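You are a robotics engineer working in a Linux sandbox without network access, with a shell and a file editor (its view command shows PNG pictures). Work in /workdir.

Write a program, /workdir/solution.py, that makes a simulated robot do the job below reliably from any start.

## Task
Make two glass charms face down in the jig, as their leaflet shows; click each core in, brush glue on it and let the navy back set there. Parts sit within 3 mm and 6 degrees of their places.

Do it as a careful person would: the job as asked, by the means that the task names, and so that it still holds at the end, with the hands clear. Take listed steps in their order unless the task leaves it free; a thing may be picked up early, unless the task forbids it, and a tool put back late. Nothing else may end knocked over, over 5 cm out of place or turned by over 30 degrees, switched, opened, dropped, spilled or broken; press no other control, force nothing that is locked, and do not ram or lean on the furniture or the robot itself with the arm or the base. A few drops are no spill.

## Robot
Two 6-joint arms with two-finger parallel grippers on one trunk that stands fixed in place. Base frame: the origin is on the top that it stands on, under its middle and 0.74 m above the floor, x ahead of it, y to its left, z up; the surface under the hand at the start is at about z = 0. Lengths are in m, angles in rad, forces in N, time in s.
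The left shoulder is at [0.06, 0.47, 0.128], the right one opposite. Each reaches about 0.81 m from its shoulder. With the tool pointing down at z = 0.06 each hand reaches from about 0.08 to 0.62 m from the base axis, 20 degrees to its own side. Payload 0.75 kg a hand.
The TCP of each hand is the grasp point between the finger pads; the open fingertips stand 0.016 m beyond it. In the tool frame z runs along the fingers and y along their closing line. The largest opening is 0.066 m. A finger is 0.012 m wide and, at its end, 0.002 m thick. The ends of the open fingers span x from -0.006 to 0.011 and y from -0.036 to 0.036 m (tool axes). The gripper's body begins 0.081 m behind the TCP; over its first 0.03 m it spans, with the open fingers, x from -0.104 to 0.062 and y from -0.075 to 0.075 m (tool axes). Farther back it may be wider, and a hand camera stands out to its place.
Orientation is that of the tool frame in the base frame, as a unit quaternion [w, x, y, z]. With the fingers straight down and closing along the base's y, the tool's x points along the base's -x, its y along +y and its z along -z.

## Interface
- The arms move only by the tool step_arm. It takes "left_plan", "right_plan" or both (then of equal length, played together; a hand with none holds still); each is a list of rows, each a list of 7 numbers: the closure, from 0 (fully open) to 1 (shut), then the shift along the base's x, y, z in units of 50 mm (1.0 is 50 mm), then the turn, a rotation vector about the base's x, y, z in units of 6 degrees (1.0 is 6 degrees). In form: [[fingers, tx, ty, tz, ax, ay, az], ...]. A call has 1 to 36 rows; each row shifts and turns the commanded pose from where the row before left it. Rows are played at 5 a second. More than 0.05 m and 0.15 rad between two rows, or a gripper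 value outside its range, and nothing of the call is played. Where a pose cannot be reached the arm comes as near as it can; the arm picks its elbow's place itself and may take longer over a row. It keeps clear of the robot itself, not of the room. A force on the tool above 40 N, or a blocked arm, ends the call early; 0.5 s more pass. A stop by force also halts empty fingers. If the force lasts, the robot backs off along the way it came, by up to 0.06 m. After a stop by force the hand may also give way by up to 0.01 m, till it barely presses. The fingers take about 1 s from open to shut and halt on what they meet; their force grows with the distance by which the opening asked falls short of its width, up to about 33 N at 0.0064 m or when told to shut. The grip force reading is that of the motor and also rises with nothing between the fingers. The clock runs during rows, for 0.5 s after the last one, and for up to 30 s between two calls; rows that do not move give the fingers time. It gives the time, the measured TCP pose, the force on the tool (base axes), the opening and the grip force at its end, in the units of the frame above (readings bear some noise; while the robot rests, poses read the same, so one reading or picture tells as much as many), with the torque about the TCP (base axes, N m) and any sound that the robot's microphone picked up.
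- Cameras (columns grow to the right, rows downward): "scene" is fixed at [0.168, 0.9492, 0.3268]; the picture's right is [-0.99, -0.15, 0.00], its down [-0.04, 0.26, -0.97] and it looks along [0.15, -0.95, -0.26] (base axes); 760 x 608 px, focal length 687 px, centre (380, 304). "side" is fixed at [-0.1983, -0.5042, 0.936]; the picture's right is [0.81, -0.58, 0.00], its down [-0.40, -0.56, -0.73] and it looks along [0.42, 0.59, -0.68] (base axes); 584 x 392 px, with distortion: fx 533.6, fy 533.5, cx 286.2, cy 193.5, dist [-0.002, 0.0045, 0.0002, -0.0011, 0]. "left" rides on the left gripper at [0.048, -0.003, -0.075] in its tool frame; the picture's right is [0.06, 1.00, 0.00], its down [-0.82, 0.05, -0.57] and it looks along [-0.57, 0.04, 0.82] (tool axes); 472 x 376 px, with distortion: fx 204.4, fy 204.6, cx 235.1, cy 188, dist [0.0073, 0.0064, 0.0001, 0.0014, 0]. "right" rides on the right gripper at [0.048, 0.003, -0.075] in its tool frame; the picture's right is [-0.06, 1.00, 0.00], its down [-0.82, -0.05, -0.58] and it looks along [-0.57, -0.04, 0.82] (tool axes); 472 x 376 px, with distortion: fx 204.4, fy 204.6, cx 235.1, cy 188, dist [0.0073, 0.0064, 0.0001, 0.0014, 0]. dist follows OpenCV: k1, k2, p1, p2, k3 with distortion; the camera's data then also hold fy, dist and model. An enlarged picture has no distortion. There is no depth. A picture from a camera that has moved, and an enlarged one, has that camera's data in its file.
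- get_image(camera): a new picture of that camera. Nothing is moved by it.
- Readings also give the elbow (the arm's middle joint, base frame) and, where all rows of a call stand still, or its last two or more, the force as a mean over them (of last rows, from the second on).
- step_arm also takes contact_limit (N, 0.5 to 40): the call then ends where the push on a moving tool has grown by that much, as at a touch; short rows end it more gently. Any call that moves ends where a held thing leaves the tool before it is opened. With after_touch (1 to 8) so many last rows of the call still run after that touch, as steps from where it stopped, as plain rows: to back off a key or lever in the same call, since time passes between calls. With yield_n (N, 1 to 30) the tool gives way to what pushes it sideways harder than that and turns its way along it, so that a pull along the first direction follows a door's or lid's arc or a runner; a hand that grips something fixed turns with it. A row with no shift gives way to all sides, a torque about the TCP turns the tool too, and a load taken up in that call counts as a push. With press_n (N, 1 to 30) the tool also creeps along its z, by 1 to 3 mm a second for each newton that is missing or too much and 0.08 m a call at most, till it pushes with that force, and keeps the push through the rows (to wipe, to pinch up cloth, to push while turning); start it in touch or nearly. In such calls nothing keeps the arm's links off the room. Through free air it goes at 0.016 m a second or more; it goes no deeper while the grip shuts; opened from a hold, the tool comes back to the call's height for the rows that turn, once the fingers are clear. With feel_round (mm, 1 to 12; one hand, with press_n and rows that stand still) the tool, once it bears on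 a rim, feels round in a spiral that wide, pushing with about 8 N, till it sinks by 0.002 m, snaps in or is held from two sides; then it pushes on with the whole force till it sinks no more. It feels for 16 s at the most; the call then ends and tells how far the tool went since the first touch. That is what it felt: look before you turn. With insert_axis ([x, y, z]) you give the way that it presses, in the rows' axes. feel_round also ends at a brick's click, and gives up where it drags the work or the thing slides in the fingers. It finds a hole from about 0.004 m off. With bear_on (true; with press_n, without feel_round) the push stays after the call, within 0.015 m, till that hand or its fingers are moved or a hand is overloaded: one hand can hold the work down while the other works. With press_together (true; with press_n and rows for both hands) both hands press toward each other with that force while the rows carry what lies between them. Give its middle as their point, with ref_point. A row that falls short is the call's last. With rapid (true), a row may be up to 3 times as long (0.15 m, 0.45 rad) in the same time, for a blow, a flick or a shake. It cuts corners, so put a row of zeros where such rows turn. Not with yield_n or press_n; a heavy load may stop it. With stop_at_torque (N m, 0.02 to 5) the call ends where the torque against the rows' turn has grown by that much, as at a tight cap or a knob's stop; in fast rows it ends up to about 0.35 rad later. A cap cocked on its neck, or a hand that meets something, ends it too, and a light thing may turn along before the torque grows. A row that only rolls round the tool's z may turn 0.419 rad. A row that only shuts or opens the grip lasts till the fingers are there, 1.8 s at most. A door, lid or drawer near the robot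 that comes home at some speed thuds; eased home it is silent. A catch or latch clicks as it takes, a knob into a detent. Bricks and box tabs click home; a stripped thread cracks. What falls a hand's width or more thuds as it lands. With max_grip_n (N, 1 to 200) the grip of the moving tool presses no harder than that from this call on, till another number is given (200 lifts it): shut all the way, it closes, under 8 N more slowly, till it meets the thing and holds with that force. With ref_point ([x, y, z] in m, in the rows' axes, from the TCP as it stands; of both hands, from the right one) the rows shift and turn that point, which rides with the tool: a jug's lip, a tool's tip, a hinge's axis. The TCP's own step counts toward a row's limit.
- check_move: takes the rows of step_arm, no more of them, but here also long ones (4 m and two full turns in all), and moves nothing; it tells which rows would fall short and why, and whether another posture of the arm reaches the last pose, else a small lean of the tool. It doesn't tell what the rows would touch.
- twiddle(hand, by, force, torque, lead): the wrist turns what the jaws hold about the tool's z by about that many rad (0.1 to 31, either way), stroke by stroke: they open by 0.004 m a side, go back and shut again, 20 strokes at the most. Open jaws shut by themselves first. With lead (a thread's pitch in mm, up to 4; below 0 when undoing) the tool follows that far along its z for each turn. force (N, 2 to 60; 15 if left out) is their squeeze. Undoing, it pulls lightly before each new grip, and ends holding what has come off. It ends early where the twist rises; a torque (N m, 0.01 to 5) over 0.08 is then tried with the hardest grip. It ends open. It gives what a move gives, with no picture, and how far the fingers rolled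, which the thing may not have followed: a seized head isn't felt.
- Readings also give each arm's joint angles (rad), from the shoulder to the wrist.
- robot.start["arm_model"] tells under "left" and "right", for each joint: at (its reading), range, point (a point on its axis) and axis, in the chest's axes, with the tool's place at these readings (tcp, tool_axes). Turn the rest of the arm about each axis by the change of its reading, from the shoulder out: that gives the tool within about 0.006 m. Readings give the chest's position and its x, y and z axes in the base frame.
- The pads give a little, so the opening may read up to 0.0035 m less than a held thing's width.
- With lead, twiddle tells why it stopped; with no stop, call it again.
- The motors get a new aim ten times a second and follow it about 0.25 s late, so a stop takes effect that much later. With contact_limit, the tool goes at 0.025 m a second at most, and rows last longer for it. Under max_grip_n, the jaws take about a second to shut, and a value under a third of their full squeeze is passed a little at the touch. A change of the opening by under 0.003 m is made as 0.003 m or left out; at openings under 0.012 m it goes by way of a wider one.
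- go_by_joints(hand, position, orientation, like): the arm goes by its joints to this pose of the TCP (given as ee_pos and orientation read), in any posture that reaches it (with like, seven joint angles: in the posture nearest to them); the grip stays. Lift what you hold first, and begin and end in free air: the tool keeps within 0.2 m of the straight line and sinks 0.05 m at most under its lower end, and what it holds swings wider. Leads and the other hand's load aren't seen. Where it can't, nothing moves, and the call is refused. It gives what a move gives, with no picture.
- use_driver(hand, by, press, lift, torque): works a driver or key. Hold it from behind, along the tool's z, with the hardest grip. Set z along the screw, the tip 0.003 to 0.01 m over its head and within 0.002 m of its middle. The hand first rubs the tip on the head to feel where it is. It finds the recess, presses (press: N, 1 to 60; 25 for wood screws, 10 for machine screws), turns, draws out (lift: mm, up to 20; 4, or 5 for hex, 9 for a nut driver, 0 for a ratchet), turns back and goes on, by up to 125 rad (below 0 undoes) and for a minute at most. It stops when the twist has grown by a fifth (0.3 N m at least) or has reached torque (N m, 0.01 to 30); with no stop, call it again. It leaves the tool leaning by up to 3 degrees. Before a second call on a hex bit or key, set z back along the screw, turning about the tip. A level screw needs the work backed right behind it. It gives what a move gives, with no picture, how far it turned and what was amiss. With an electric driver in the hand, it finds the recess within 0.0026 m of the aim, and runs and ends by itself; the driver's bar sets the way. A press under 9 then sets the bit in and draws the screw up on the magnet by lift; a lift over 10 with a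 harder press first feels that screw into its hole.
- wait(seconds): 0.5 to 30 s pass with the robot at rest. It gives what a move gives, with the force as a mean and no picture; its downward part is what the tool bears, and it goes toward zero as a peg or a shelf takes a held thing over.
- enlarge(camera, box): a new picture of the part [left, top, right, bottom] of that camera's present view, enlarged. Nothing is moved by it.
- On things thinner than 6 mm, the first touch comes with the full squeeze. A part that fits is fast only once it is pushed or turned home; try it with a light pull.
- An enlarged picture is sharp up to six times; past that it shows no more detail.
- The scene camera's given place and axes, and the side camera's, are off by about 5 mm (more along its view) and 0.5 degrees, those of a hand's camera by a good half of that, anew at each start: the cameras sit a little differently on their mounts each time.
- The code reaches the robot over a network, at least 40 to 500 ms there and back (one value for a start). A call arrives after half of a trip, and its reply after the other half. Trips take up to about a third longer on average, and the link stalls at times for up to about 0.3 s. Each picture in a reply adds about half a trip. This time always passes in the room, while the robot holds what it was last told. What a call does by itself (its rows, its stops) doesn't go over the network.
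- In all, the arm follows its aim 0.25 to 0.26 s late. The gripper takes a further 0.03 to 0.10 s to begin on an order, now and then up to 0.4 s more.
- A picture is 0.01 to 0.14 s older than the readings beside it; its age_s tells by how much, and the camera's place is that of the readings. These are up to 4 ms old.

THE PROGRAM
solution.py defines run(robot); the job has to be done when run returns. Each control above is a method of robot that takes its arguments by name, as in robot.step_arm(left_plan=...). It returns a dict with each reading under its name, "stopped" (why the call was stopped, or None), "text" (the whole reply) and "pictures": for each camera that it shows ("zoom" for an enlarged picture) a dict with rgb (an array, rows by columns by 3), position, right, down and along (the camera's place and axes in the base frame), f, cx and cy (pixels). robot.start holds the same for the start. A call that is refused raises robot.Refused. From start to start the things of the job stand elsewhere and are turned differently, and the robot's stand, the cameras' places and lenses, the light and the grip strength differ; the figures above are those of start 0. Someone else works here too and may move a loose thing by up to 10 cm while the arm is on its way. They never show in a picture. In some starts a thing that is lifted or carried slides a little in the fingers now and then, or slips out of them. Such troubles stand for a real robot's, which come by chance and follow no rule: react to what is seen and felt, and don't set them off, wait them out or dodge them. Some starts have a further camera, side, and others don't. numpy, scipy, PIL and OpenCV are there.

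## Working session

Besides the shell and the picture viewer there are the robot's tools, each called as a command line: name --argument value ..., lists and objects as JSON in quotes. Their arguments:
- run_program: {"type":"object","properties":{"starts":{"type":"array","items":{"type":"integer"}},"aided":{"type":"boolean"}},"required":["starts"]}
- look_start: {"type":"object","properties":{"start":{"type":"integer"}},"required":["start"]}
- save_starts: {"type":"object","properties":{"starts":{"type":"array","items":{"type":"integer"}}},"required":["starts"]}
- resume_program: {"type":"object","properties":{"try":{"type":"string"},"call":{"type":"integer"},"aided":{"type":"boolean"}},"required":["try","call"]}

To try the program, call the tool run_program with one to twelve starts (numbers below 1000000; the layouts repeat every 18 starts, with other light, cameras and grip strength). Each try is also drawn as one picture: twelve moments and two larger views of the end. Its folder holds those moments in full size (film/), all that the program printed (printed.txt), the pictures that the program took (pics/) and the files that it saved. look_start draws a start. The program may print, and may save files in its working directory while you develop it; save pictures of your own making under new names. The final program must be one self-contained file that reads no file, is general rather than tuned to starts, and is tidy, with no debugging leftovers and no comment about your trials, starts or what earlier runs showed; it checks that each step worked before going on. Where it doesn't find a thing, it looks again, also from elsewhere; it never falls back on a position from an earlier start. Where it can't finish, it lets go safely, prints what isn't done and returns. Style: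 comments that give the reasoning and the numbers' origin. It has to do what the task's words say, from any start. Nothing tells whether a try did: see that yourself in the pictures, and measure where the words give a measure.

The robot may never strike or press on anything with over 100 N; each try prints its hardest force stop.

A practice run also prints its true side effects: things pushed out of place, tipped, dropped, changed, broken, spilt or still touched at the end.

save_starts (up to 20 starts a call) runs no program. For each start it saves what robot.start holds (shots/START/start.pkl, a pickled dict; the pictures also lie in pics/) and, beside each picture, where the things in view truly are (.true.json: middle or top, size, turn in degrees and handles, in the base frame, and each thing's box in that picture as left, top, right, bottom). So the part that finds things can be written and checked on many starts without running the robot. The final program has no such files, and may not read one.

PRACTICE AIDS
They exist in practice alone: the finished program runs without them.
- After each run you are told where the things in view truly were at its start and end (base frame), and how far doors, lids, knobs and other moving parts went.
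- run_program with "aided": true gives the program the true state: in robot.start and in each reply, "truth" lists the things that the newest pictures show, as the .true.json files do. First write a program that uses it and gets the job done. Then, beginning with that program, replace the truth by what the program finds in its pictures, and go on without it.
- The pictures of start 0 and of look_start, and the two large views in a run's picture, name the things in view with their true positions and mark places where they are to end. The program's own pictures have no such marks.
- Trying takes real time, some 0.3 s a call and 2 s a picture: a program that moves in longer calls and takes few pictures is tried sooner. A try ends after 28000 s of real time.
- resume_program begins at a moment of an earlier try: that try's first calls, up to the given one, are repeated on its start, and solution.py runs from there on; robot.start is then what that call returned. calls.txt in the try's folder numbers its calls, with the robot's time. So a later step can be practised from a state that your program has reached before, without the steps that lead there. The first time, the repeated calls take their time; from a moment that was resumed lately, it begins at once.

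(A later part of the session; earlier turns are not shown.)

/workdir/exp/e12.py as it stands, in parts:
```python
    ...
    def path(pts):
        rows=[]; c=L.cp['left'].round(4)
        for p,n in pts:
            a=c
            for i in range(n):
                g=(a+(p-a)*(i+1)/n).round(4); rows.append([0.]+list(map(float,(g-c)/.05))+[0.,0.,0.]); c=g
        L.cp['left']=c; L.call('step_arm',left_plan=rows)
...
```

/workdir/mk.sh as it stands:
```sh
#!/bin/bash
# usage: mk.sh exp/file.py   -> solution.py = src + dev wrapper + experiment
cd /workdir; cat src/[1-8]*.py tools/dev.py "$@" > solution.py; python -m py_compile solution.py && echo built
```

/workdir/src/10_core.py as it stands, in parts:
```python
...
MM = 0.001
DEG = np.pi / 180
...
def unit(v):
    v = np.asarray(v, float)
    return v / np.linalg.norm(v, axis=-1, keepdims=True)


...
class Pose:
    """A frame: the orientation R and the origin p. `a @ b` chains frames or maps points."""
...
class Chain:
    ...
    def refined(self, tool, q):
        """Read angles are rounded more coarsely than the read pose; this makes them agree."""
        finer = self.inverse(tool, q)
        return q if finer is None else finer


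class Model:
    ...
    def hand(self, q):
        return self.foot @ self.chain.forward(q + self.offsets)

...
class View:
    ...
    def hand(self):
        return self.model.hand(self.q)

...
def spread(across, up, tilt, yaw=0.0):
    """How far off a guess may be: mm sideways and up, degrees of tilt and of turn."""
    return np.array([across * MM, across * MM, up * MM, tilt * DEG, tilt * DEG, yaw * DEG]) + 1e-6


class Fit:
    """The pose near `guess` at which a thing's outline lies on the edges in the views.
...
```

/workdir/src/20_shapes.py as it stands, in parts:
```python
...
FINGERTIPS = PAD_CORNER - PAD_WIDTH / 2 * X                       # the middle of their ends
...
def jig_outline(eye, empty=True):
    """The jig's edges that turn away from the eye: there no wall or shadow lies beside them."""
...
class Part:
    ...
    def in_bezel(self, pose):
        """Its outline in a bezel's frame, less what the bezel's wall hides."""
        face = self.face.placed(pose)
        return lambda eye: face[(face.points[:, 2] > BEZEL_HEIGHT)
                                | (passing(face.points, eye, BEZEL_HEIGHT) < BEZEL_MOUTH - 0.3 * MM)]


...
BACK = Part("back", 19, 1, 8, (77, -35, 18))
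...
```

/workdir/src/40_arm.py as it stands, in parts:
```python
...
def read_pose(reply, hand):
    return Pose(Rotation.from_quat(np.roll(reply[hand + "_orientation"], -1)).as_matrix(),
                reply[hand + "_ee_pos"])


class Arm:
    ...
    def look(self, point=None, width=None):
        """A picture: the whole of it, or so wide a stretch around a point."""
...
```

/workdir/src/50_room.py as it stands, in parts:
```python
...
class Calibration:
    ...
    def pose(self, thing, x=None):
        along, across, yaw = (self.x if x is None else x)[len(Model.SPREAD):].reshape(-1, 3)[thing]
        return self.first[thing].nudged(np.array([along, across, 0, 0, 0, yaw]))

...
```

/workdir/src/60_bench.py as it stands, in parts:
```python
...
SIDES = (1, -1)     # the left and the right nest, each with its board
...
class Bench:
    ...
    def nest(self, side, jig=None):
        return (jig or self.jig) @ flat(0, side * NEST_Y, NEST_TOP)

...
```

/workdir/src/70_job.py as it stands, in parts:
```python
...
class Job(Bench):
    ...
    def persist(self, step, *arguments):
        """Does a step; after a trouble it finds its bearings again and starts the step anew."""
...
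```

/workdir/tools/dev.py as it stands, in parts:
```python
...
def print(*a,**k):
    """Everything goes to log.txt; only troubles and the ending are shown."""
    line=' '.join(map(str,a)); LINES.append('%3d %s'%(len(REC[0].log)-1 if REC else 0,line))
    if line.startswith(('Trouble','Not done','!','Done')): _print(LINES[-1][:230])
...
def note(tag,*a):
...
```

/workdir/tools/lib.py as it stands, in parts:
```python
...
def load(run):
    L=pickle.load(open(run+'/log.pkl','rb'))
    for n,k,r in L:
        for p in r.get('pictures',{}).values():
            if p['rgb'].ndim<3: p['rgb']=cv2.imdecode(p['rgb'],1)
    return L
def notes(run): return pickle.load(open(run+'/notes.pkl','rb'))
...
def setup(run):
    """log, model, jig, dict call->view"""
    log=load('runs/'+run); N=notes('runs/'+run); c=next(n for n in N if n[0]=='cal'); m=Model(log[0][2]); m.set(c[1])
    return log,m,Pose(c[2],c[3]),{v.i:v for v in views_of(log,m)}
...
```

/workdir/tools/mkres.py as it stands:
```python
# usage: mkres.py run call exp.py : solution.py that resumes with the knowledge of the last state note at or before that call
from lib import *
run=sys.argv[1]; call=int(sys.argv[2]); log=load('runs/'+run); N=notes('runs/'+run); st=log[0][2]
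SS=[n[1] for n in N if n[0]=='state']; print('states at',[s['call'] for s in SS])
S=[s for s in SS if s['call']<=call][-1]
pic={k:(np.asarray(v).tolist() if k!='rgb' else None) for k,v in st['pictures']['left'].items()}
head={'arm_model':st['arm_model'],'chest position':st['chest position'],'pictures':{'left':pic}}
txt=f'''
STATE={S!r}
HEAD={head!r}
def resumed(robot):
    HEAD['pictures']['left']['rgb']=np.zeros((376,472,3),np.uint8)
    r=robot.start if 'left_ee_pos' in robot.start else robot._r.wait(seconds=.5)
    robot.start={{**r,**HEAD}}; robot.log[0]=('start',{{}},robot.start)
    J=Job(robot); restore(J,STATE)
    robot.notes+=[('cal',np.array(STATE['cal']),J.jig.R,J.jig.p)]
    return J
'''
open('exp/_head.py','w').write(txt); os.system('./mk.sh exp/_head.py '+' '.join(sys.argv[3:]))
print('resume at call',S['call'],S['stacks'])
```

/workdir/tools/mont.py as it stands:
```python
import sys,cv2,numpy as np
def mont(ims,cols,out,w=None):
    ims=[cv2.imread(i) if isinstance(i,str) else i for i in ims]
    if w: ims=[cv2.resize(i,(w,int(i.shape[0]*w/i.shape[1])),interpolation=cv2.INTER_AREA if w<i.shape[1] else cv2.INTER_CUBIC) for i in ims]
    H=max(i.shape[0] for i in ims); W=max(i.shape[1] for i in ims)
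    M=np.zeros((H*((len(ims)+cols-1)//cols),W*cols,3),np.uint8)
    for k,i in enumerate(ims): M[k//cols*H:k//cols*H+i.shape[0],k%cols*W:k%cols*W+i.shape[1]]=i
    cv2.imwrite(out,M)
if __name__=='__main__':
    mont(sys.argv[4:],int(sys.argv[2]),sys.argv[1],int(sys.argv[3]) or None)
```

```bash
cd /workdir && echo == 6; awk '$1>=40' runs/047_start6/log.txt | cut -c1-220; echo == 16;  awk '$1>=40' runs/047_start16/log.txt | cut -c1-200; cat tools/see.py tools/path.py tools/crop.py tools/truth.py
```

```text
== 6
 42   examine bezel [401.07 174.79   0.15] 0 0.94 [0.05 0.75 0.02 0.23]
 46 bezel 1 [0.19 0.16 0.06] 0.97 yaw 5 lean 5
 49    pick [0.14 0.09 0.18]
 55    held [ 0.35 -0.05  0.28] 0.3 0.91
 56   tab 0
 61    lay [-0.04  0.12 -0.05]
 66    inspect tab 0 0.94 TRUE bra(295,200 y-90 t0 z28)
 66    bezel at [-0.06  0.11 -0.08] 0
 70   examine bezel [378.67 -61.54   4.25] 12 0.89 [0.35 0.8  0.05 0.06]
 70 Not done, because the right bezel can't be reached: laying the right bezel, laying the left glass, laying the right glass, laying the left picture, laying the right picture, laying the left core, clicking the left co
 72 ! time 169
== 16
 42   examine bezel [237.18 368.37   8.55] 1 0.86 [0.24 0.82 0.03 0.45]
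 42   pull 0.025 [-0.38  0.92  0.  ] lean 0
 49    at [-2.27 -0.67 -3.48]
 50    at [ 0.17 -0.43 -0.36]
 51    at [ 0.19  0.35 -0.04]
 52    at [ 0.11 -0.06 -0.01]
 53    at [ 0.33 -0.1  -0.19]
 53   pulled [ 0.33 -0.1  -0.19]
 67 board 1 [ 0.05 -0.03  0.  ] 0
 67 board -1 [ 0.03  0.02 -0.  ] 0
 72   examine bezel [227.61 391.8    8.68] 0 0.96 [0.25 1.01 0.03 0.57]
 75 bezel 1 [ 0.16 -0.42 -0.13] 0.98 yaw -38 lean 0
 79    pick [-0.73  0.54  0.3 ]
 85    held [0.89 0.04 0.34] 0.5 0.87
 86   tab 70
 86 Trouble: a place is out of reach.
 86 Trouble: a place is out of reach.
 86 Trouble: a place is out of reach.
 86 Trouble: a place is out of reach.
 86 Trouble: a place is out of reach.
 86 Trouble: a place is out of reach.
 86 Not done, because a place is out of reach: laying the left bezel, laying the right bezel, laying the left glass, laying the right glass, laying the left picture, laying the right picture, laying t
 92 ! time 204
from lib import *
# usage: see.py run [cols] [slice or call numbers]  : noted pictures with overlays
run=sys.argv[1]; cols=int(sys.argv[2]) if len(sys.argv)>2 else 5
log=load('runs/'+run); N={n[0]:n for n in notes('runs/'+run)}; ims=[]
I=[i for i,(n,k,r) in enumerate(log) if i and r.get('pictures') and i in N]
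if len(sys.argv)>3: I=eval('I['+sys.argv[3]+']') if ':' in sys.argv[3] else [int(i) for i in sys.argv[3].split(',')]
w=min(944,1760//cols)
for i in I:
    im=list(log[i][2]['pictures'].values())[0]['rgb'][:,:,::-1]; k=w/im.shape[1]; im=cv2.resize(im,None,fx=k,fy=k,interpolation=cv2.INTER_AREA if k<1 else cv2.INTER_CUBIC); n=N.get(i,(i,''))
    if n[1]=='fits':
        for uv,ok in n[2]:
            for u,o in list(zip((uv+.5)*k-.5,ok))[::1 if k>1 else 2]: cv2.circle(im,tuple((u*16).round().astype(int).tolist()),14,(255,0,255) if o else (255,255,0),-1,cv2.LINE_AA,4)
    cv2.putText(im,f'{i} {n[1] if n[1]!="fits" else ""}',(5,22),0,.7,(0,0,255),2); ims.append(im)
mont(ims,cols,'view/a.png')
from lib import *
# usage: path.py run from to : fingertip place, lowest finger point and force after each call
run=sys.argv[1]; log,m,jig,V=setup(run)
for i in range(int(sys.argv[2]),int(sys.argv[3])+1):
    n,k,r=log[i]
    if 'left_ee_pos' not in r: print(i,n); continue
    q=m.chain.refined(read_pose(r,'left'),np.array(r['left_joint angles'])[m.chain.used]); h=m.hand(q); P=h@finger_points(r['left_finger_gap'])
    print(i,len(k.get('left_plan',[])),'tip',((h@FINGERTIPS)*1e3).round(1),'low %.1f'%(P[:,2].min()*1e3),'roll %.1f'%(np.arcsin(h.R[2,1])/DEG),'gap %.1f'%(r['left_finger_gap']*1e3),'F',np.array(r['left_contact_force']),'q',q.round(2) if len(sys.argv)>4 else '',r['stopped'] or '',r.get('heard') or '')
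from lib import *
# usage: crop.py run cols calls [x0,y0,x1,y1 as shares] : raw pictures, cropped
run=sys.argv[1]; cols=int(sys.argv[2]); log=load('runs/'+run); ims=[]
b=[float(x) for x in sys.argv[4].split(',')] if len(sys.argv)>4 else [0,0,1,1]
for i in map(int,sys.argv[3].split(',')):
    im=list(log[i][2]['pictures'].values())[0]['rgb'][:,:,::-1]; h,w=im.shape[:2]; im=im[int(b[1]*h):int(b[3]*h),int(b[0]*w):int(b[2]*w)]
    k=1760/cols/im.shape[1]; im=cv2.resize(im,None,fx=k,fy=k,interpolation=cv2.INTER_CUBIC); cv2.putText(im,str(i),(5,22),0,.7,(0,0,255),2); ims.append(im)
print(h,w); mont(ims,cols,'view/a.png')
import json,glob
def things(s):
    T={}
    for f in glob.glob(f'/workdir/shots/{s%18}/pics/*.true.json'):
        for t in json.load(open(f))['things']: T[(t['name'],tuple(t['centre']))]=t
    return list(T.values())
if __name__=='__main__':
    for s in range(18):
        T=things(s); f=lambda n:' '.join('(%d,%d,%d%s)'%(t['centre'][0]*1e3,t['centre'][1]*1e3,t['yaw'],' z%d'%(t['centre'][2]*1e3) if n=='brass bezel' and t['centre'][2]>.0045 else '') for t in sorted(T,key=lambda t:-t['centre'][1]) if t['name']==n)
        print(s,'bez',f('brass bezel'),'| cab',f('glass cabochon'),'| back',f('navy card back'))
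    print(sorted({t['name'] for s in range(18) for t in things(s)}))
```

```bash
cd /workdir && python tools/see.py 047_start4 2 390,405,409,408 && cp view/a.png view/b.png && python tools/see.py 047_start7 2 169,178,192,196
```

```text
Traceback (most recent call last):
  File "/workdir/tools/see.py", line 9, in <module>
    im=list(log[i][2]['pictures'].values())[0]['rgb'][:,:,::-1]; k=w/im.shape[1]; im=cv2.resize(im,None,fx=k,fy=k,interpolation=cv2.INTER_AREA if k<1 else cv2.INTER_CUBIC); n=N.get(i,(i,''))
       ~~~~~~~~~~~~~~~~~~~~~~~~~~~~~~~~~~~~^^^
IndexError: list index out of range
```

View /workdir/view/b.png

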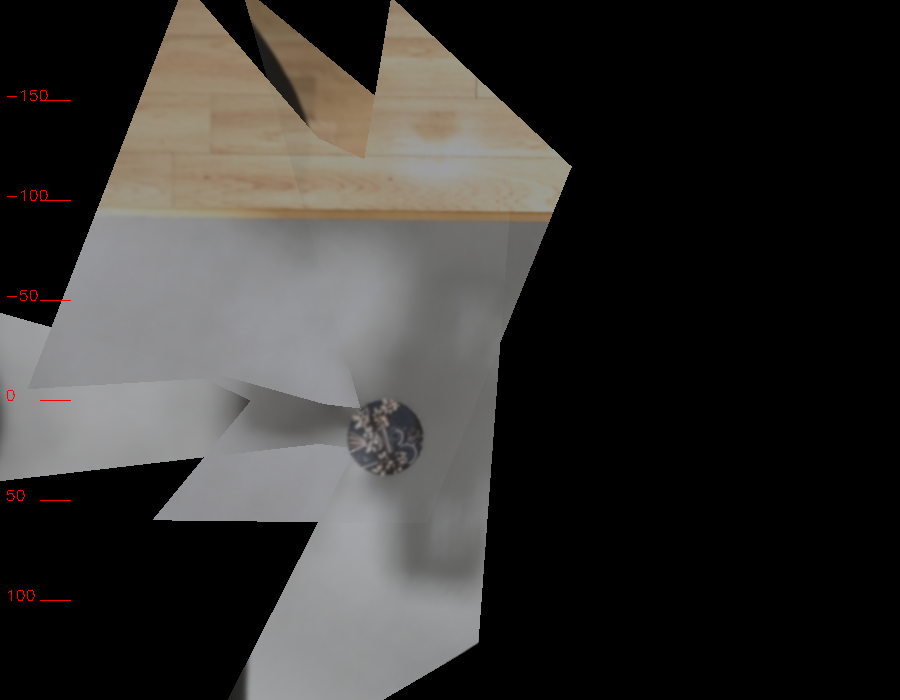

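View /workdir/view/a.png

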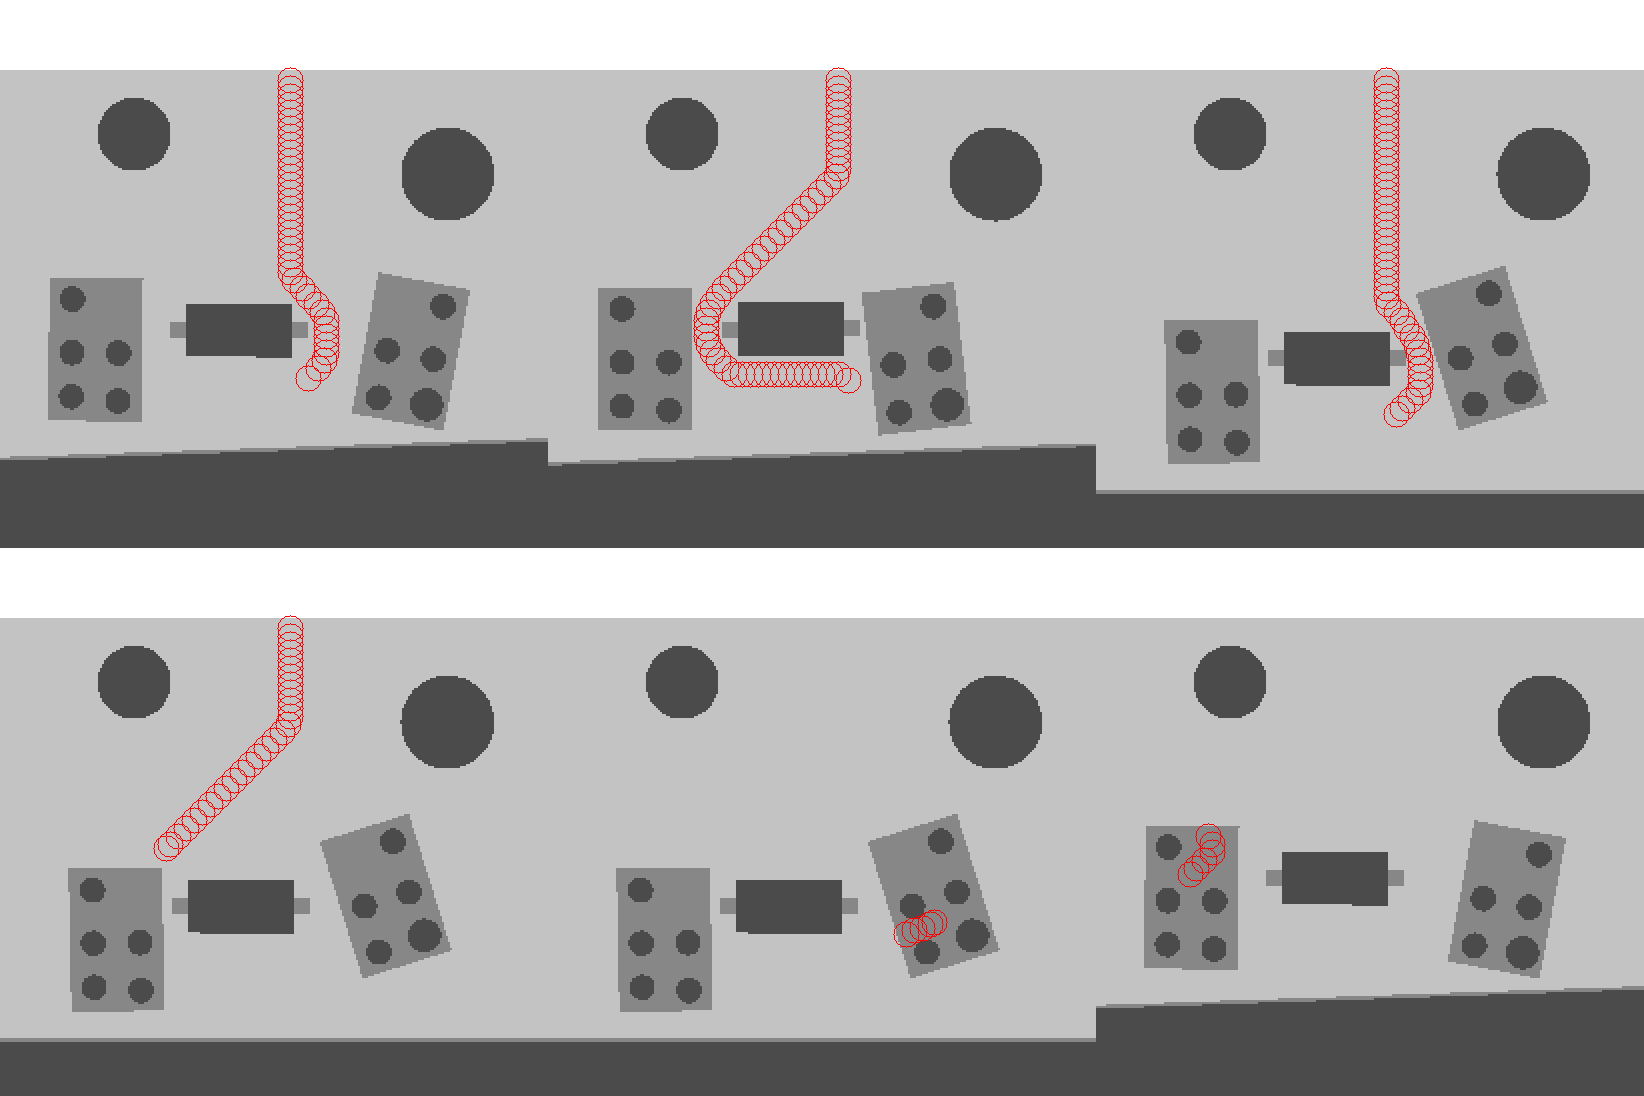

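```bash
cd /workdir && sed -i "s/I=eval('I\['+sys.argv\[3\]+'\]') if ':' in sys.argv\[3\] else \[int(i) for i in sys.argv\[3\].split(',')\]/I=eval('I['+sys.argv[3]+']') if ':' in sys.argv[3] else [int(i) for i in sys.argv[3].split(',') if log[int(i)][2].get('pictures')]/" tools/see.py && python tools/see.py 047_start4 3 390,405,409 && cp view/a.png view/b.png && python tools/see.py 047_start7 3 169,178,192 && python - <<'EOF'
import cv2,numpy as np
a,b=cv2.imread('view/a.png'),cv2.imread('view/b.png'); cv2.imwrite('view/a.png',np.vstack([b,a]))
EOF
```

```text
(no output)
```

View /workdir/view/a.png

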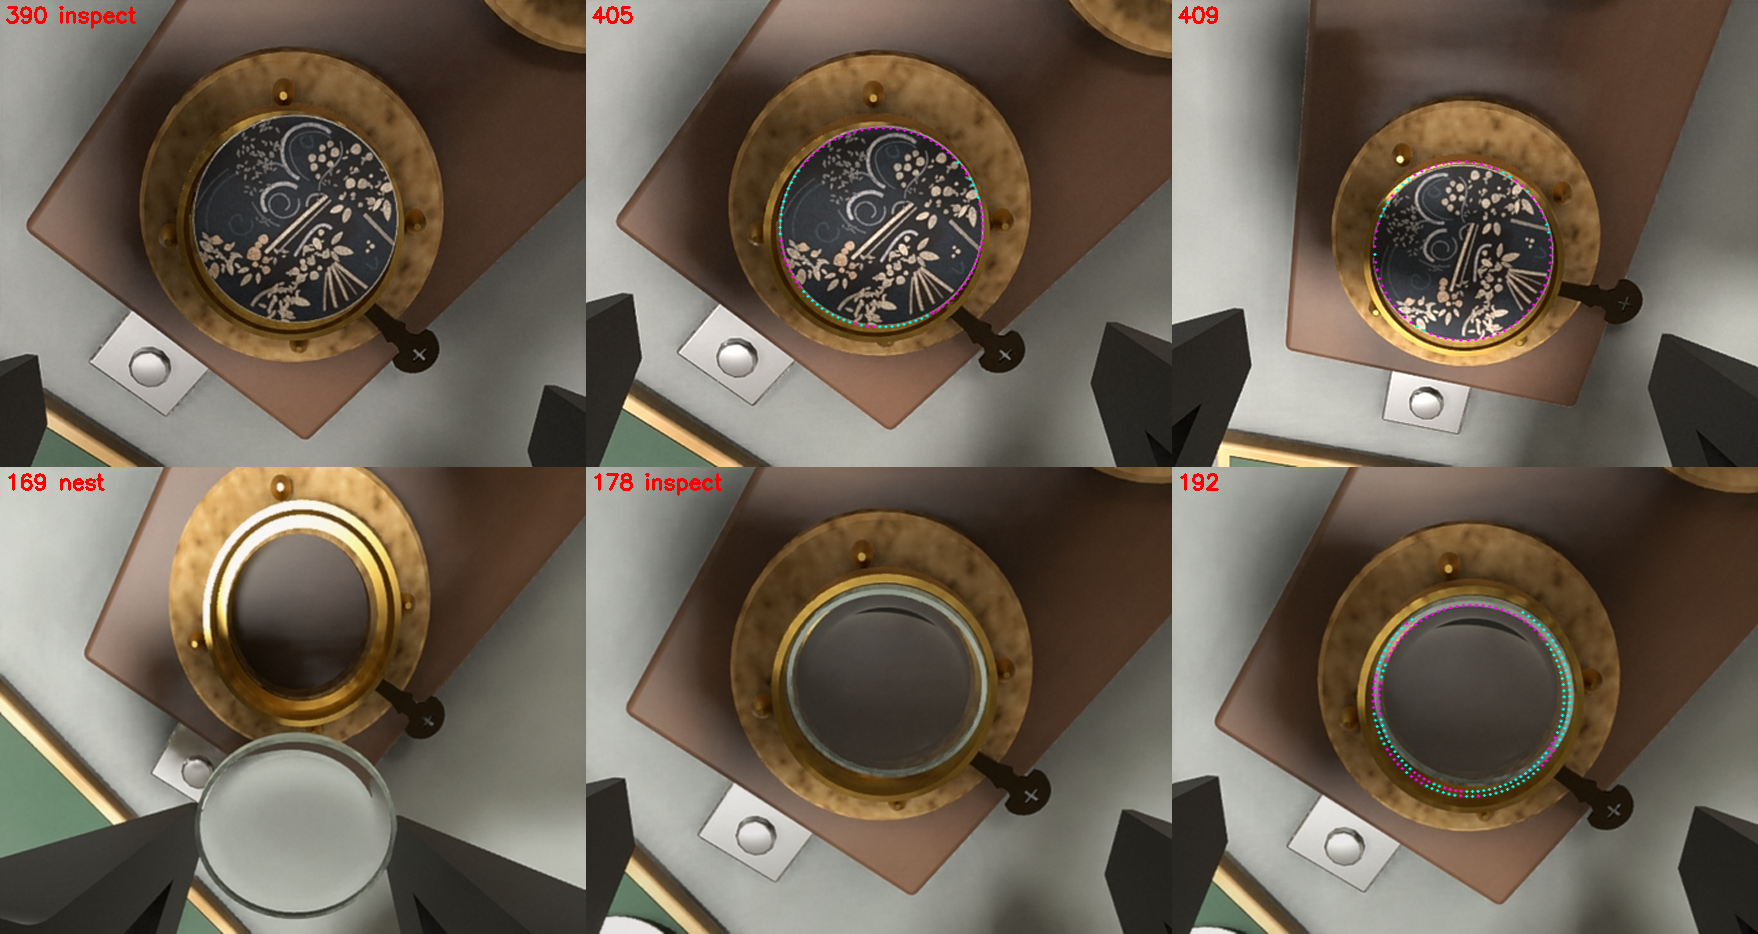

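```bash
cd /workdir && for s in 1 4 10 11 12; do echo == $s; grep -E "in bezel|disc at|TRUE|Trouble| lay |held \[" runs/047_start$s/log.txt | awk '/held/{h=$0} / lay /{l=$0} /in bezel/{b=$4" "$5} /disc at/{sub(/^ *[0-9]+ +/,"",h); sub(/^ *[0-9]+ +/,"",l); print $0,"|",b,"|",l,"|",h} /Trouble/{print}' | cut -c1-150; done
```

```text
== 1
127    disc at [ 0.   -0.51  0.  ] 0 | 0.87 0.87 | lay [ 0.45  0.32 -0.44] | held [0.27 0.14 3.06] 1.8 0.91
157    disc at [ 0.48 -0.19  0.  ] 0 | 0.83 0.83 | lay [-0.12  0.17  0.56] | held [-0.18  0.12  0.51] -0.7 0.84
168 Trouble: the held thing has left the fingers.
219    disc at [ 0.11 -0.43  0.  ] 0 | 0.96 0.96 | lay [-0.15  0.23 -0.66] | held [-0.45  0.35  0.47] -0.5 1.0
243    disc at [ 0.01 -0.25  0.  ] 0 | 0.99 0.99 | lay [-0.17 -0.47  0.14] | held [-0.4   0.2   1.17] -0.3 0.94
265    disc at [ 0.15 -0.07  0.  ] 0 | 0.99 0.99 | lay [0.5  0.2  0.17] | held [0.78 0.38 0.02] -1.1 0.93
299    disc at [-0.29  0.09  0.  ] 0 | 1.0 1.0 | lay [-0.4   0.29  0.75] | held [0.06 0.09 0.24] 0.8 1.0
411    disc at [-0.7   1.03  0.  ] 0 | 0.81 0.95 | lay [-0.18  0.34  0.07] | held [-0.53  0.08  2.  ] 0.6 0.96
437    disc at [0.27 0.79 0.  ] 0 | 0.83 0.83 | lay [-0.06 -0.49 -0.17] | held [0.24 0.33 0.86] 0.6 0.82
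== 4
123    disc at [-0.03  0.17  0.  ] 0 | 0.91 0.91 | lay [ 0.   -0.12  0.  ] | held [-0.17 -0.17  1.11] 1.3 0.91
149    disc at [0.11 0.14 0.  ] 0 | 0.92 0.92 | lay [0.53 0.19 0.74] | held [-0.22 -0.15  0.13] -0.2 0.84
173    disc at [-0.4  -0.07  0.  ] 0 | 0.85 0.85 | lay [0.1  0.05 0.17] | held [-0.17  0.    0.48] -0.5 0.91
194    disc at [ 0.28 -0.    0.  ] 0 | 1.0 1.0 | lay [ 0.16 -0.32  0.23] | held [-0.44  0.07  0.58] -0.2 0.88
219    disc at [ 0.1  -0.14  0.  ] 0 | 0.97 0.97 | lay [ 0.56 -0.34  0.12] | held [-0.04 -0.07 -0.12] -2.4 0.95
250    disc at [ 0.32 -0.2   0.  ] 0 | 0.99 0.99 | lay [ 0.08 -0.   -0.03] | held [-0.19  0.11  0.19] 0.1 0.98
363    disc at [-0.44  0.45  0.  ] 0 | 0.9 0.9 | lay [ 0.04 -0.06 -0.13] | held [-1.06  0.09  0.3 ] 0.2 1.0
390    disc at [-0.81  2.31  0.  ] 0 | 0.6 0.74 | lay [-0.25 -0.15  0.79] | held [-0.85  0.2   0.51] 1.9 0.83
402 Trouble: the right back didn't lie right.
405 Trouble: the right back isn't in the bezel.
== 10
112 Trouble: the right bezel lies askew.
127 Trouble: the held thing has left the fingers.
131 Trouble: the right bezel isn't down between the pins.
207    disc at [-0.23 -0.11  0.  ] 0 | 0.9 0.9 | lay [-0.01 -0.    0.46] | held [ 0.02 -0.3   1.76] -0.2 0.88
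234    disc at [-0.2  -0.01  0.  ] 0 | 0.82 0.82 | lay [-0.26  0.1   0.29] | held [-0.33 -0.1   0.43] -0.6 0.85
257    disc at [ 0.07 -0.16  0.  ] 0 | 0.99 0.99 | lay [-0.21  0.2   0.38] | held [ 0.53 -0.14  0.09] -0.2 0.95
289    disc at [-0.19 -0.41  0.  ] 0 | 0.99 0.99 | lay [-0.02  0.28  0.14] | held [ 0.6  -0.52  0.41] -0.5 0.96
310    disc at [ 0.07 -0.17  0.  ] 0 | 1.0 1.0 | lay [ 0.19 -0.   -0.3 ] | held [ 0.2  -0.04 -0.57] -0.7 0.96
342    disc at [-0.03  0.09  0.  ] 3 | 0.92 1.0 | lay [-0.31  0.24  0.14] | held [-0.39 -0.22  0.61] 0.5 0.96
354 Trouble: the right core didn't lie right.
357    disc at [ 0.09 -0.4   0.  ] 0 | 0.97 0.97 | lay [-0.31  0.24  0.14] | held [-0.39 -0.22  0.61] 0.5 0.96
464    disc at [-0.58  0.82  0.  ] 0 | 0.78 1.0 | lay [ 0.07 -0.14 -0.27] | held [ 0.06 -0.14 -0.14] -0.1 1.0
491    disc at [0.74 1.29 0.  ] 0 | 0.8 0.8 | lay [-0.35  0.06  0.35] | held [-0.2  -0.06  0.69] 0.1 0.75
== 11
115    disc at [0.18 0.06 0.  ] 0 | 0.86 0.86 | lay [-0.08  0.08  0.41] | held [0.25 0.31 0.85] 2.0 0.97
140    disc at [ 0.08 -0.16  0.  ] 0 | 0.85 0.85 | lay [-0.07 -0.28  0.54] | held [ 0.02  0.33 -0.21] 0.2 0.84
152 Trouble: the held thing has left the fingers.
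156 Trouble: the left picture isn't in the bezel.
183    disc at [0.3  0.06 0.  ] 0 | 0.99 0.99 | lay [-0.17  0.16 -0.1 ] | held [-0.32  0.37 -0.07] -0.4 0.96
207    disc at [ 0.35 -0.05  0.  ] 0 | 1.0 1.0 | lay [-0.28 -0.17  0.94] | held [0.33 0.27 0.58] -0.4 1.0
232    disc at [0.01 0.01 0.  ] 0 | 0.99 0.99 | lay [ 0.18 -0.1   0.06] | held [ 0.3   0.27 -0.19] -1.0 0.96
267    disc at [-0.03  0.03  0.  ] 3 | 0.85 0.94 | lay [ 0.5   0.09 -0.47] | held [-0.01  0.27  0.24] 0.5 0.98
278 Trouble: the right core didn't lie right.
281    disc at [ 0.27 -0.22  0.  ] 0 | 0.96 0.96 | lay [ 0.5   0.09 -0.47] | held [-0.01  0.27  0.24] 0.5 0.98
388    disc at [-0.2   0.03  0.  ] 0 | 0.67 0.8 | lay [ 0.15  0.35 -0.36] | held [0.2  0.15 0.53] -0.8 0.89
410    disc at [-0.53  0.99  0.  ] 0 | 0.75 1.0 | lay [ 0.05  0.01 -0.03] | held [-1.05  0.26  1.77] 2.3 0.88
== 12
114    disc at [ 0.34 -0.37  0.  ] 0 | 0.95 0.95 | lay [-0.02 -0.03 -0.1 ] | held [ 0.06 -0.08  0.4 ] 1.7 0.85
137    disc at [ 0.03 -0.05  0.  ] 0 | 0.87 0.87 | lay [ 0.23 -0.06 -0.41] | held [ 0.19 -0.01 -0.48] 0.4 0.91
162    disc at [ 0.19 -0.42  0.  ] 0 | 0.94 0.94 | lay [-0.09  0.44  0.37] | held [ 0.52  0.02 -0.11] -0.3 0.94
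185    disc at [ 0.06 -0.53  0.  ] 0 | 1.0 1.0 | lay [ 0.01 -0.08  0.04] | held [-0.28 -0.12  1.07] -0.2 0.94
206    disc at [ 0.1  -0.07  0.  ] 0 | 0.99 0.99 | lay [-0.17  0.17 -0.46] | held [ 0.69 -0.08 -0.42] -1.0 0.91
239    disc at [ 0.03 -0.36  0.  ] 0 | 0.96 0.96 | lay [ 0.08 -0.31 -0.24] | held [ 0.09  0.22 -0.03] 0.2 0.98
345    disc at [-0.57  1.02  0.  ] 0 | 0.76 0.92 | lay [ 0.45 -0.26  0.26] | held [-0.12  0.06  0.26] 1.7 0.91
373    disc at [-0.32  1.03  0.  ] 0 | 0.72 0.98 | lay [ 0.18  0.53 -0.21] | held [-0.35  0.28  0.76] 2.3 0.94
```

```bash
cd /workdir && python tools/path.py 047_start4 376 390; python tools/path.py 047_start7 167 178; grep -n "nest \[" runs/047_start12/log.txt | cut -c1-90
```

```text
376 1 tip [463.1   9.5  12.9] low 10.5 roll 0.2 gap 37.1 F [ 0.4 -0.3  2.4] q   
377 8 tip [463.6   7.1  49.1] low 46.7 roll 0.1 gap 37.1 F [ 0.1 -0.6 -7.5] q   
378 5 tip [353.5  87.4  85.5] low 82.7 roll 0.7 gap 37.1 F [ 9.2 -9.9 -1.6] q   
379 1 tip [346.5  92.5  74.2] low 71.4 roll 0.8 gap 37.1 F [ 5.7 -5.9  1.9] q   
380 20 tip [349.2  89.8  65.7] low 62.7 roll 1.2 gap 37.1 F [0.7 1.1 5.4] q   
381 enlarge
382 20 tip [335.3 120.6  36.2] low 33.3 roll 1.0 gap 37.1 F [ 2.5 -1.5  2.8] q   
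383 20 tip [335.9 120.1  36.1] low 33.2 roll 1.2 gap 37.1 F [ 1.3 -1.6  4.8] q   
384 20 tip [336.5 119.2  33. ] low 30.0 roll 1.3 gap 37.1 F [1.2 0.3 4.2] q   
385 20 tip [336.1 120.2  31.7] low 28.7 roll 1.2 gap 37.1 F [ 1.6 -1.8  4.3] q   
386 1 tip [336.  120.4  31.5] low 28.4 roll 1.2 gap 45.1 F [-0.2  2.  -1. ] q   
387 8 tip [335.3 120.2  68.6] low 65.5 roll 1.3 gap 45.1 F [ 0.8 -1.  -7.8] q   
388 2 tip [335.5 120.3  69.1] low 65.7 roll 1.5 gap 66.0 F [-1.1  1.4 -0.5] q   
389 5 tip [337.8 117.7  85.9] low 85.4 roll 0.3 gap 66.0 F [-6.9  9.8 -2. ] q   
390 enlarge
167 1 tip [295.8  92.8  72.1] low 72.0 roll -0.1 gap 37.2 F [  6.8 -10.9   1.3] q   
168 20 tip [297.2  93.   64.7] low 64.4 roll -0.3 gap 37.2 F [ 2.4 -2.8  2.5] q   
169 enlarge
170 20 tip [279.9 119.2  37.4] low 37.1 roll -0.2 gap 37.2 F [ 2.2 -3.3  0.5] q   
171 20 tip [281.7 117.5  36. ] low 35.7 roll -0.2 gap 37.2 F [ 2.  -1.6  3.5] q   
172 20 tip [280.5 117.6  30.6] low 30.3 roll -0.3 gap 37.2 F [ 1.2 -0.8  3.8] q   
173 20 tip [280.8 118.8  29.7] low 29.4 roll -0.1 gap 37.2 F [ 1.5 -0.4  4. ] q   
174 1 tip [281.2 119.4  29.6] low 29.3 roll -0.1 gap 45.2 F [-2.5  4.1 -1.2] q   
175 8 tip [280.3 118.3  65.6] low 65.2 roll -0.2 gap 45.2 F [ 0.3 -0.6 -6.8] q   
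176 2 tip [280.5 117.7  67.4] low 67.0 roll -0.2 gap 66.0 F [ 0.2  2.3 -6.6] q   
177 1 tip [279.1 117.4  77.3] low 77.2 roll 0.0 gap 66.0 F [-4.3  8.1 -3.4] q   
178 enlarge
21:106    nest [0.12 0.17 0.57] 0.78 [-0.18  0.63] 0.99
23:114    nest [-0.04  0.13  0.53] 0.95 [-0.22  0.73] 0.98
30:129    nest [-0.01  0.64  0.47] 0.93 [0.44 0.19] 0.95
32:137    nest [0.08 0.17 0.47] 0.95 [0.4  0.19] 0.96
39:152    nest [-0.09  0.42  0.5 ] 0.8 [-0.27  0.74] 0.95
41:162    nest [0.06 0.3  0.55] 0.89 [-0.22  0.66] 0.92
48:176    nest [0.09 0.38 0.52] 0.88 [0.45 0.18] 0.9
50:185    nest [0.13 0.27 0.51] 0.91 [0.42 0.16] 0.89
57:198    nest [0.22 0.13 0.41] 0.82 [-0.27  0.74] 0.95
59:206    nest [-0.16  0.15  0.37] 0.93 [-0.2   0.69] 0.98
67:232    nest [0.02 0.69 0.45] 0.94 [0.53 0.18] 0.92
69:239    nest [0.09 0.28 0.29] 0.93 [0.47 0.21] 0.95
77:261    nest [0.03 0.31 0.21] 0.79 [-0.29  0.63] 0.94
83:286    nest [0.02 0.64 0.54] 0.92 [0.12 0.56] 0.97
95:336    nest [0.06 0.13 0.92] 0.72 [-0.4  0.7] 0.98
99:345    nest [-0.15 -0.07  0.29] 0.98 [-0.42  0.75] 0.89
107:364    nest [0.36 0.28 0.31] 0.79 [-0.12  0.64] 0.98
111:373    nest [0.19 0.35 0.38] 0.9 [-0.04  0.59] 0.89
```

```bash
cd /workdir && cat > tools/t34.py <<'EOF'
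from lib import *
rows=[]
for run in sys.argv[1:]:
    log,m,jig,V=setup(run); N=notes('runs/'+run)
    H=lambda r:m.hand(m.chain.refined(read_pose(r,'left'),np.array(r['left_joint angles'])[m.chain.used]))
    for n in N:
        if len(n)>1 and n[1]=='lay':
            i=n[0]; a,b=H(log[i][2]),H(log[i+1][2]); ahead=unit(a.R[:,0]*[-1,-1,0]); left=np.cross(Z,ahead); B=np.stack([ahead,left,Z])
            rows.append(np.r_[B@(b@FINGERTIPS-a@FINGERTIPS)*1e3,B@n[2]*1e3,B@(np.array(log[i+1][2]['left_contact_force'])-log[i][2]['left_contact_force']),log[i+1][2]['time']-log[i][2]['time']])
    print(run,np.mean(rows[-8:],0),np.std(rows[-8:],0)[:3])
print(np.mean(rows,0),np.std(rows,0))
EOF
python tools/t34.py 047_start{1,4,7,10,11,12}; python - <<'EOF'
import sys; sys.path.insert(0,'tools')
from lib import *
log=load('runs/047_start7'); print(log[174][1]); print(log[174][2]['text']); print(log[173][1]['left_plan'][-6:]); print(log[173][2]['text'])
EOF
```

```text
{'left_plan': [[0.31212121212121224, 0.0, 0.0, 0.0, 0.0, 0.0, 0.0]]}
time: 412.6
left_ee_pos: [0.2872, 0.1155, 0.0474]
left_orientation: [0.026, 0.469, 0.883, -0.01]
left_contact_force: [-2.5, 4.1, -1.2]
left_mean force: [-1.86, 3.41, -1.23]
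left_ft_torque: [-0.25, -0.1, 0.01]
left_finger_gap: 0.0452
left_gripper_force: 0.0
left_joint angles: [1.005, 0.312, 0.0, 1.775, -0.01, 0.998, 0.031]
left_elbow: [0.1399, 0.3439, 0.395]
right_ee_pos: [0.3305, -0.4019, 0.2689]
right_orientation: [-0.005, 0.0, 1.0, 0.001]
right_contact_force: [0.0, 0.0, -0.4]
right_mean force: [-0.2, -0.17, 0.0]
right_ft_torque: [0.01, -0.03, 0.01]
right_finger_gap: 0.066
right_gripper_force: 0.0
right_joint angles: [0.244, -0.251, 0.0, 1.703, 0.003, 1.7, 0.243]
right_elbow: [0.0441, -0.4739, 0.433]
left joints allow a turn about the tool's z of: [2.967, -2.967]
chest position: [0.0, 0.0, 0.1281]
chest axes: [[1.0, 0.0, 0.0], [0.0, 1.0, 0.0], [0.0, 0.0, 1.0]]
[[1.0, -0.002, 0.0, -0.006, 0.0, 0.0, 0.0], [1.0, 0.0, -0.002000000000000001, -0.004, 0.0, 0.0, 0.0], [1.0, -0.002, 0.0, -0.004, 0.0, 0.0, 0.0], [1.0, 0.0, 0.0, 0.0, 0.0, 0.0, 0.0], [1.0, 0.0, 0.0, 0.0, 0.0, 0.0, 0.0], [1.0, 0.0, 0.0, 0.0, 0.0, 0.0, 0.0]]
time: 410.6
left_ee_pos: [0.2868, 0.1149, 0.0475]
left_orientation: [0.027, 0.469, 0.883, -0.011]
left_contact_force: [1.5, -0.4, 4.0]
left_mean force: [1.45, -0.84, 4.08]
left_ft_torque: [0.22, 0.12, -0.07]
left_finger_gap: 0.0372
left_gripper_force: 5.2
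left_joint angles: [1.005, 0.312, 0.0, 1.775, -0.007, 0.997, 0.031]
left_elbow: [0.1399, 0.3439, 0.395]
right_ee_pos: [0.3305, -0.4019, 0.2689]
right_orientation: [-0.005, 0.0, 1.0, 0.001]
right_contact_force: [0.5, -0.1, 0.5]
right_mean force: [-0.13, 0.18, -0.07]
right_ft_torque: [-0.04, 0.0, -0.03]
right_finger_gap: 0.066
right_gripper_force: 0.0
right_joint angles: [0.244, -0.251, 0.0, 1.703, 0.003, 1.7, 0.243]
right_elbow: [0.0441, -0.4739, 0.433]
left joints allow a turn about the tool's z of: [2.967, -2.967]
chest position: [0.0, 0.0, 0.1281]
chest axes: [[1.0, 0.0, 0.0], [0.0, 1.0, 0.0], [0.0, 0.0, 1.0]]Traceback (most recent call last):
  File "/workdir/tools/t34.py", line 7, in <module>
    if len(n)>1 and n[1]=='lay':
                    ^^^^^^^^^^^
ValueError: The truth value of an array with more than one element is ambiguous. Use a.any() or a.all()
```

```bash
cd /workdir && sed -i "s/if len(n)>1 and n\[1\]=='lay':/if isinstance(n[1],str) and n[1]=='lay':/" tools/t34.py && python tools/t34.py 047_start{1,4,7,10,11,12}
```

```text
047_start1 [-0.01 -0.06 -0.1  -0.02  0.11  0.05 -1.33 -0.12 -5.42  1.73] [0.24 0.32 0.13]
047_start4 [-0.2   0.02 -0.31  0.18  0.05  0.24 -2.18  0.09 -3.46  1.66] [0.33 0.28 0.35]
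047_start7 [-0.1   0.21 -0.16  0.19 -0.02  0.13 -1.96  0.27 -4.35  1.7 ] [0.22 0.2  0.07]
047_start10 [ 0.09  0.03 -0.22 -0.07 -0.09  0.15  0.17 -0.37 -1.93  1.46] [0.18 0.26 0.14]
047_start11 [ 0.29 -0.03 -0.38  0.04  0.09  0.13  0.61  0.04 -0.65  0.96] [0.48 0.3  0.19]
047_start12 [-0.15 -0.   -0.19 -0.04  0.09 -0.09 -1.48 -0.67 -5.33  1.62] [0.11 0.19 0.06]
[-0.02  0.02 -0.25  0.03  0.02  0.05 -0.99  0.08 -3.53  1.5 ] [0.33 0.3  0.24 0.25 0.25 0.42 2.11 1.32 2.47 0.33]
```

```bash
cd /workdir && cat > exp/h1.py <<'EOF'
def experiment(robot):
    J=resumed(robot); arm=J.arm
    real=arm.open
    def spy(gap=arm.OPEN,rows=3):
        if J.held and rows==1 and gap>arm.gap and arm.hand.p[2]<.06:
            (part,side),held=J.held; nest=J.nest(side); hand=arm.hand; ahead=unit(hand.R[:,0]*[-1,-1,0]); B=np.stack([ahead,np.cross(Z,ahead),Z])
            v=arm.look(nest.p+8*MM*Z,.09); was=hand@held
            f=Fit([v],part.outline,was,np.array([1.2*MM,.3*MM,1*MM,.5*DEG,2*DEG,1e-6]),hand.R,part.contrast); note('fits',f)
            j=Fit([v],lambda e:jig_outline(e,False),J.jig,spread(.8,.6,0))
            print('!',part.name,'was',B@(was.p-nest.p)*1e3,'seen',B@(f.pose.p-nest.p)*1e3,round(f.support,2),'jig',B@(j.pose.p-J.jig.p)*1e3,round(j.support,2))
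            real(gap,rows); v=arm.look(nest.p+8*MM*Z,.09); b=Fit([v],rim_outline,nest,spread(.8,.3,0))
            f=Fit([v],part.in_bezel(Pose(p=part.seat*Z)),b.pose,spread(1.5,0,0)); note('fits',f)
            print('!   after',B@(f.pose.p-nest.p)*1e3,round(f.support,2),'bezel',B@(b.pose.p-nest.p)*1e3,round(b.support,2))
        else: real(gap,rows)
    arm.open=spy
    for side in SIDES:
        J.persist(J.add,BACK,side)
EOF
python tools/mkres.py 047_start12 325 exp/h1.py
```

```text
built
states at [38, 38, 65, 91, 114, 137, 162, 185, 206, 215, 239, 246, 282, 308, 320, 345, 373, 377]
resume at call 320 {1: 4, -1: 4}
```

resume_program --try "047_start12" --call 320 --aided true

```text
start 12: the program ran to its end; ended at 992 s after 48 calls; force stops 0; side effects: none; picture: runs/048_start12/film.png
truly, at the start (base frame, m): brass bezel middle [0.375, 0.475, 0.004], turned 80.0 degrees; glass cabochon middle [0.253, 0.374, 0.018], turned -84.0 degrees; picture disc middle [0.34, 0.313, 0.019], turned -84.0 degrees; navy card back middle [0.412, 0.321, 0.019], turned -84.0 degrees; brass bezel middle [0.152, -0.032, 0.004], turned 145.0 degrees; glass cabochon middle [0.253, -0.093, 0.018], turned -91.0 degrees; picture disc middle [0.334, -0.024, 0.019], turned -91.0 degrees; navy card back middle [0.406, -0.024, 0.019], turned -91.0 degrees; inked core middle [0.333, 0.383, 0.02], turned -84.0 degrees; inked core middle [0.333, -0.094, 0.02], turned -91.0 degrees; album page middle [0.375, -0.463, 0.017], turned -90.0 degrees; album page middle [0.375, -0.551, 0.017], turned -90.0 degrees; album front cover middle [0.375, -0.375, 0.018], turned -90.0 degrees; album leaflet middle [0.559, -0.375, 0.133], turned -90.0 degrees; page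 board middle [0.375, -0.375, 0.008], turned -90.0 degrees; nut board middle [0.245, -0.525, 0.004], turned -90.0 degrees
truly, at the end (base frame, m): brass bezel middle [0.294, 0.2, 0.024], turned -93.0 degrees; glass cabochon middle [0.285, 0.201, 0.02], turned -92.0 degrees; picture disc middle [0.284, 0.201, 0.024], turned -92.0 degrees; navy card back middle [0.284, 0.201, 0.028], turned -90.0 degrees; brass bezel middle [0.294, 0.121, 0.024], turned -90.0 degrees; glass cabochon middle [0.285, 0.121, 0.02], turned -90.0 degrees; picture disc middle [0.285, 0.121, 0.024], turned -83.0 degrees; navy card back middle [0.285, 0.122, 0.028], turned -90.0 degrees; inked core middle [0.285, 0.201, 0.026], turned -92.0 degrees; inked core middle [0.285, 0.121, 0.026], turned -89.0 degrees; album page middle [0.375, -0.463, 0.017], turned -90.0 degrees; right layer board middle [0.328, -0.057, 0.022], turned -90.0 degrees; album page middle [0.375, -0.551, 0.017], turned -90.0 degrees; album front cover middle [0.375, -0.375, 0.018], turned -90.0 degrees; album leaflet middle [0.559, -0.375, 0.133], turned -90.0 degrees; page board middle [0.375, -0.375, 0.008], turned -90.0 degrees
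 19 ! back was [-0.58 -0.51 14.32] seen [-0.41 -0.47 14.09] 0.85 jig [-0.14  0.4   0.43] 0.73
 21 !   after [-1.21 -0.32  0.35] 0.88 bezel [-0.89 -0.06  0.35] 0.86
 42 ! back was [-0.8   0.6  13.74] seen [-0.58  0.42 13.92] 0.91 jig [0.45 0.41 0.07] 0.62
 44 !   after [-1.41  0.31 -0.  ] 0.93 bezel [-0.53  0.29 -0.  ] 0.77
```

```bash
cd /workdir && python tools/crop.py 048_start12 2 19,21,42,44; cat runs/048_start12/log.txt | cut -c1-160
```

```text
376 472
  5 back 1 [0.15 0.2  0.72] 0.92 yaw -73 lean 0
  9    pick [ 0.26 -0.22  0.51]
 15    held [0.11 0.15 0.33] 0.2 0.83
 15    nest [0.14 0.1  0.75] 0.73 [-0.43  0.73] 0.97
 15   print 0.7
 15   tab 0
 18    lay [ 0.31  0.34 -0.3 ]
 19 ! back was [-0.58 -0.51 14.32] seen [-0.41 -0.47 14.09] 0.85 jig [-0.14  0.4   0.43] 0.73
 21 !   after [-1.21 -0.32  0.35] 0.88 bezel [-0.89 -0.06  0.35] 0.86
 25    nest [-0.17 -0.01  0.34] 0.95 [-0.4   0.78] 0.85
 25    in bezel 0.57 1.0
 25   print 0.84
 25    inspect tab 0 0 TRUE bra(294,200 y-93 t0 z28) gla(285,201 y-92 t0 z23) pic(284,201 y-92 t0 z24) nav(284,201 y-90 t0 z29) ink(285,201 y-92 t0 z28)
 25    disc at [-0.84  0.37  0.  ] 0
 29 back -1 [-0.21  1.64  0.35] 0.92 yaw -87 lean 20
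 32    pick [ 0.18 -0.12 -0.54]
 38    held [-0.59  0.25  1.07] 2.1 0.94
 38    nest [0.43 0.5  0.28] 0.8 [-0.11  0.66] 0.96
 38   print 0.67
 38   tab 2
 41    lay [-0.25  0.34 -0.58]
 42 ! back was [-0.8   0.6  13.74] seen [-0.58  0.42 13.92] 0.91 jig [0.45 0.41 0.07] 0.62
 44 !   after [-1.41  0.31 -0.  ] 0.93 bezel [-0.53  0.29 -0.  ] 0.77
 48    nest [0.32 0.33 0.19] 0.9 [0.03 0.58] 0.9
 48    in bezel 0.85 0.85
 48   print 0.58
 48    inspect tab -1 0 TRUE bra(294,121 y-90 t0 z28) gla(285,121 y-90 t0 z23) pic(285,121 y-83 t0 z24) nav(285,122 y-90 t0 z29) ink(285,121 y-89 t0 z28)
 48    disc at [0.04 0.59 0.  ] 0
```

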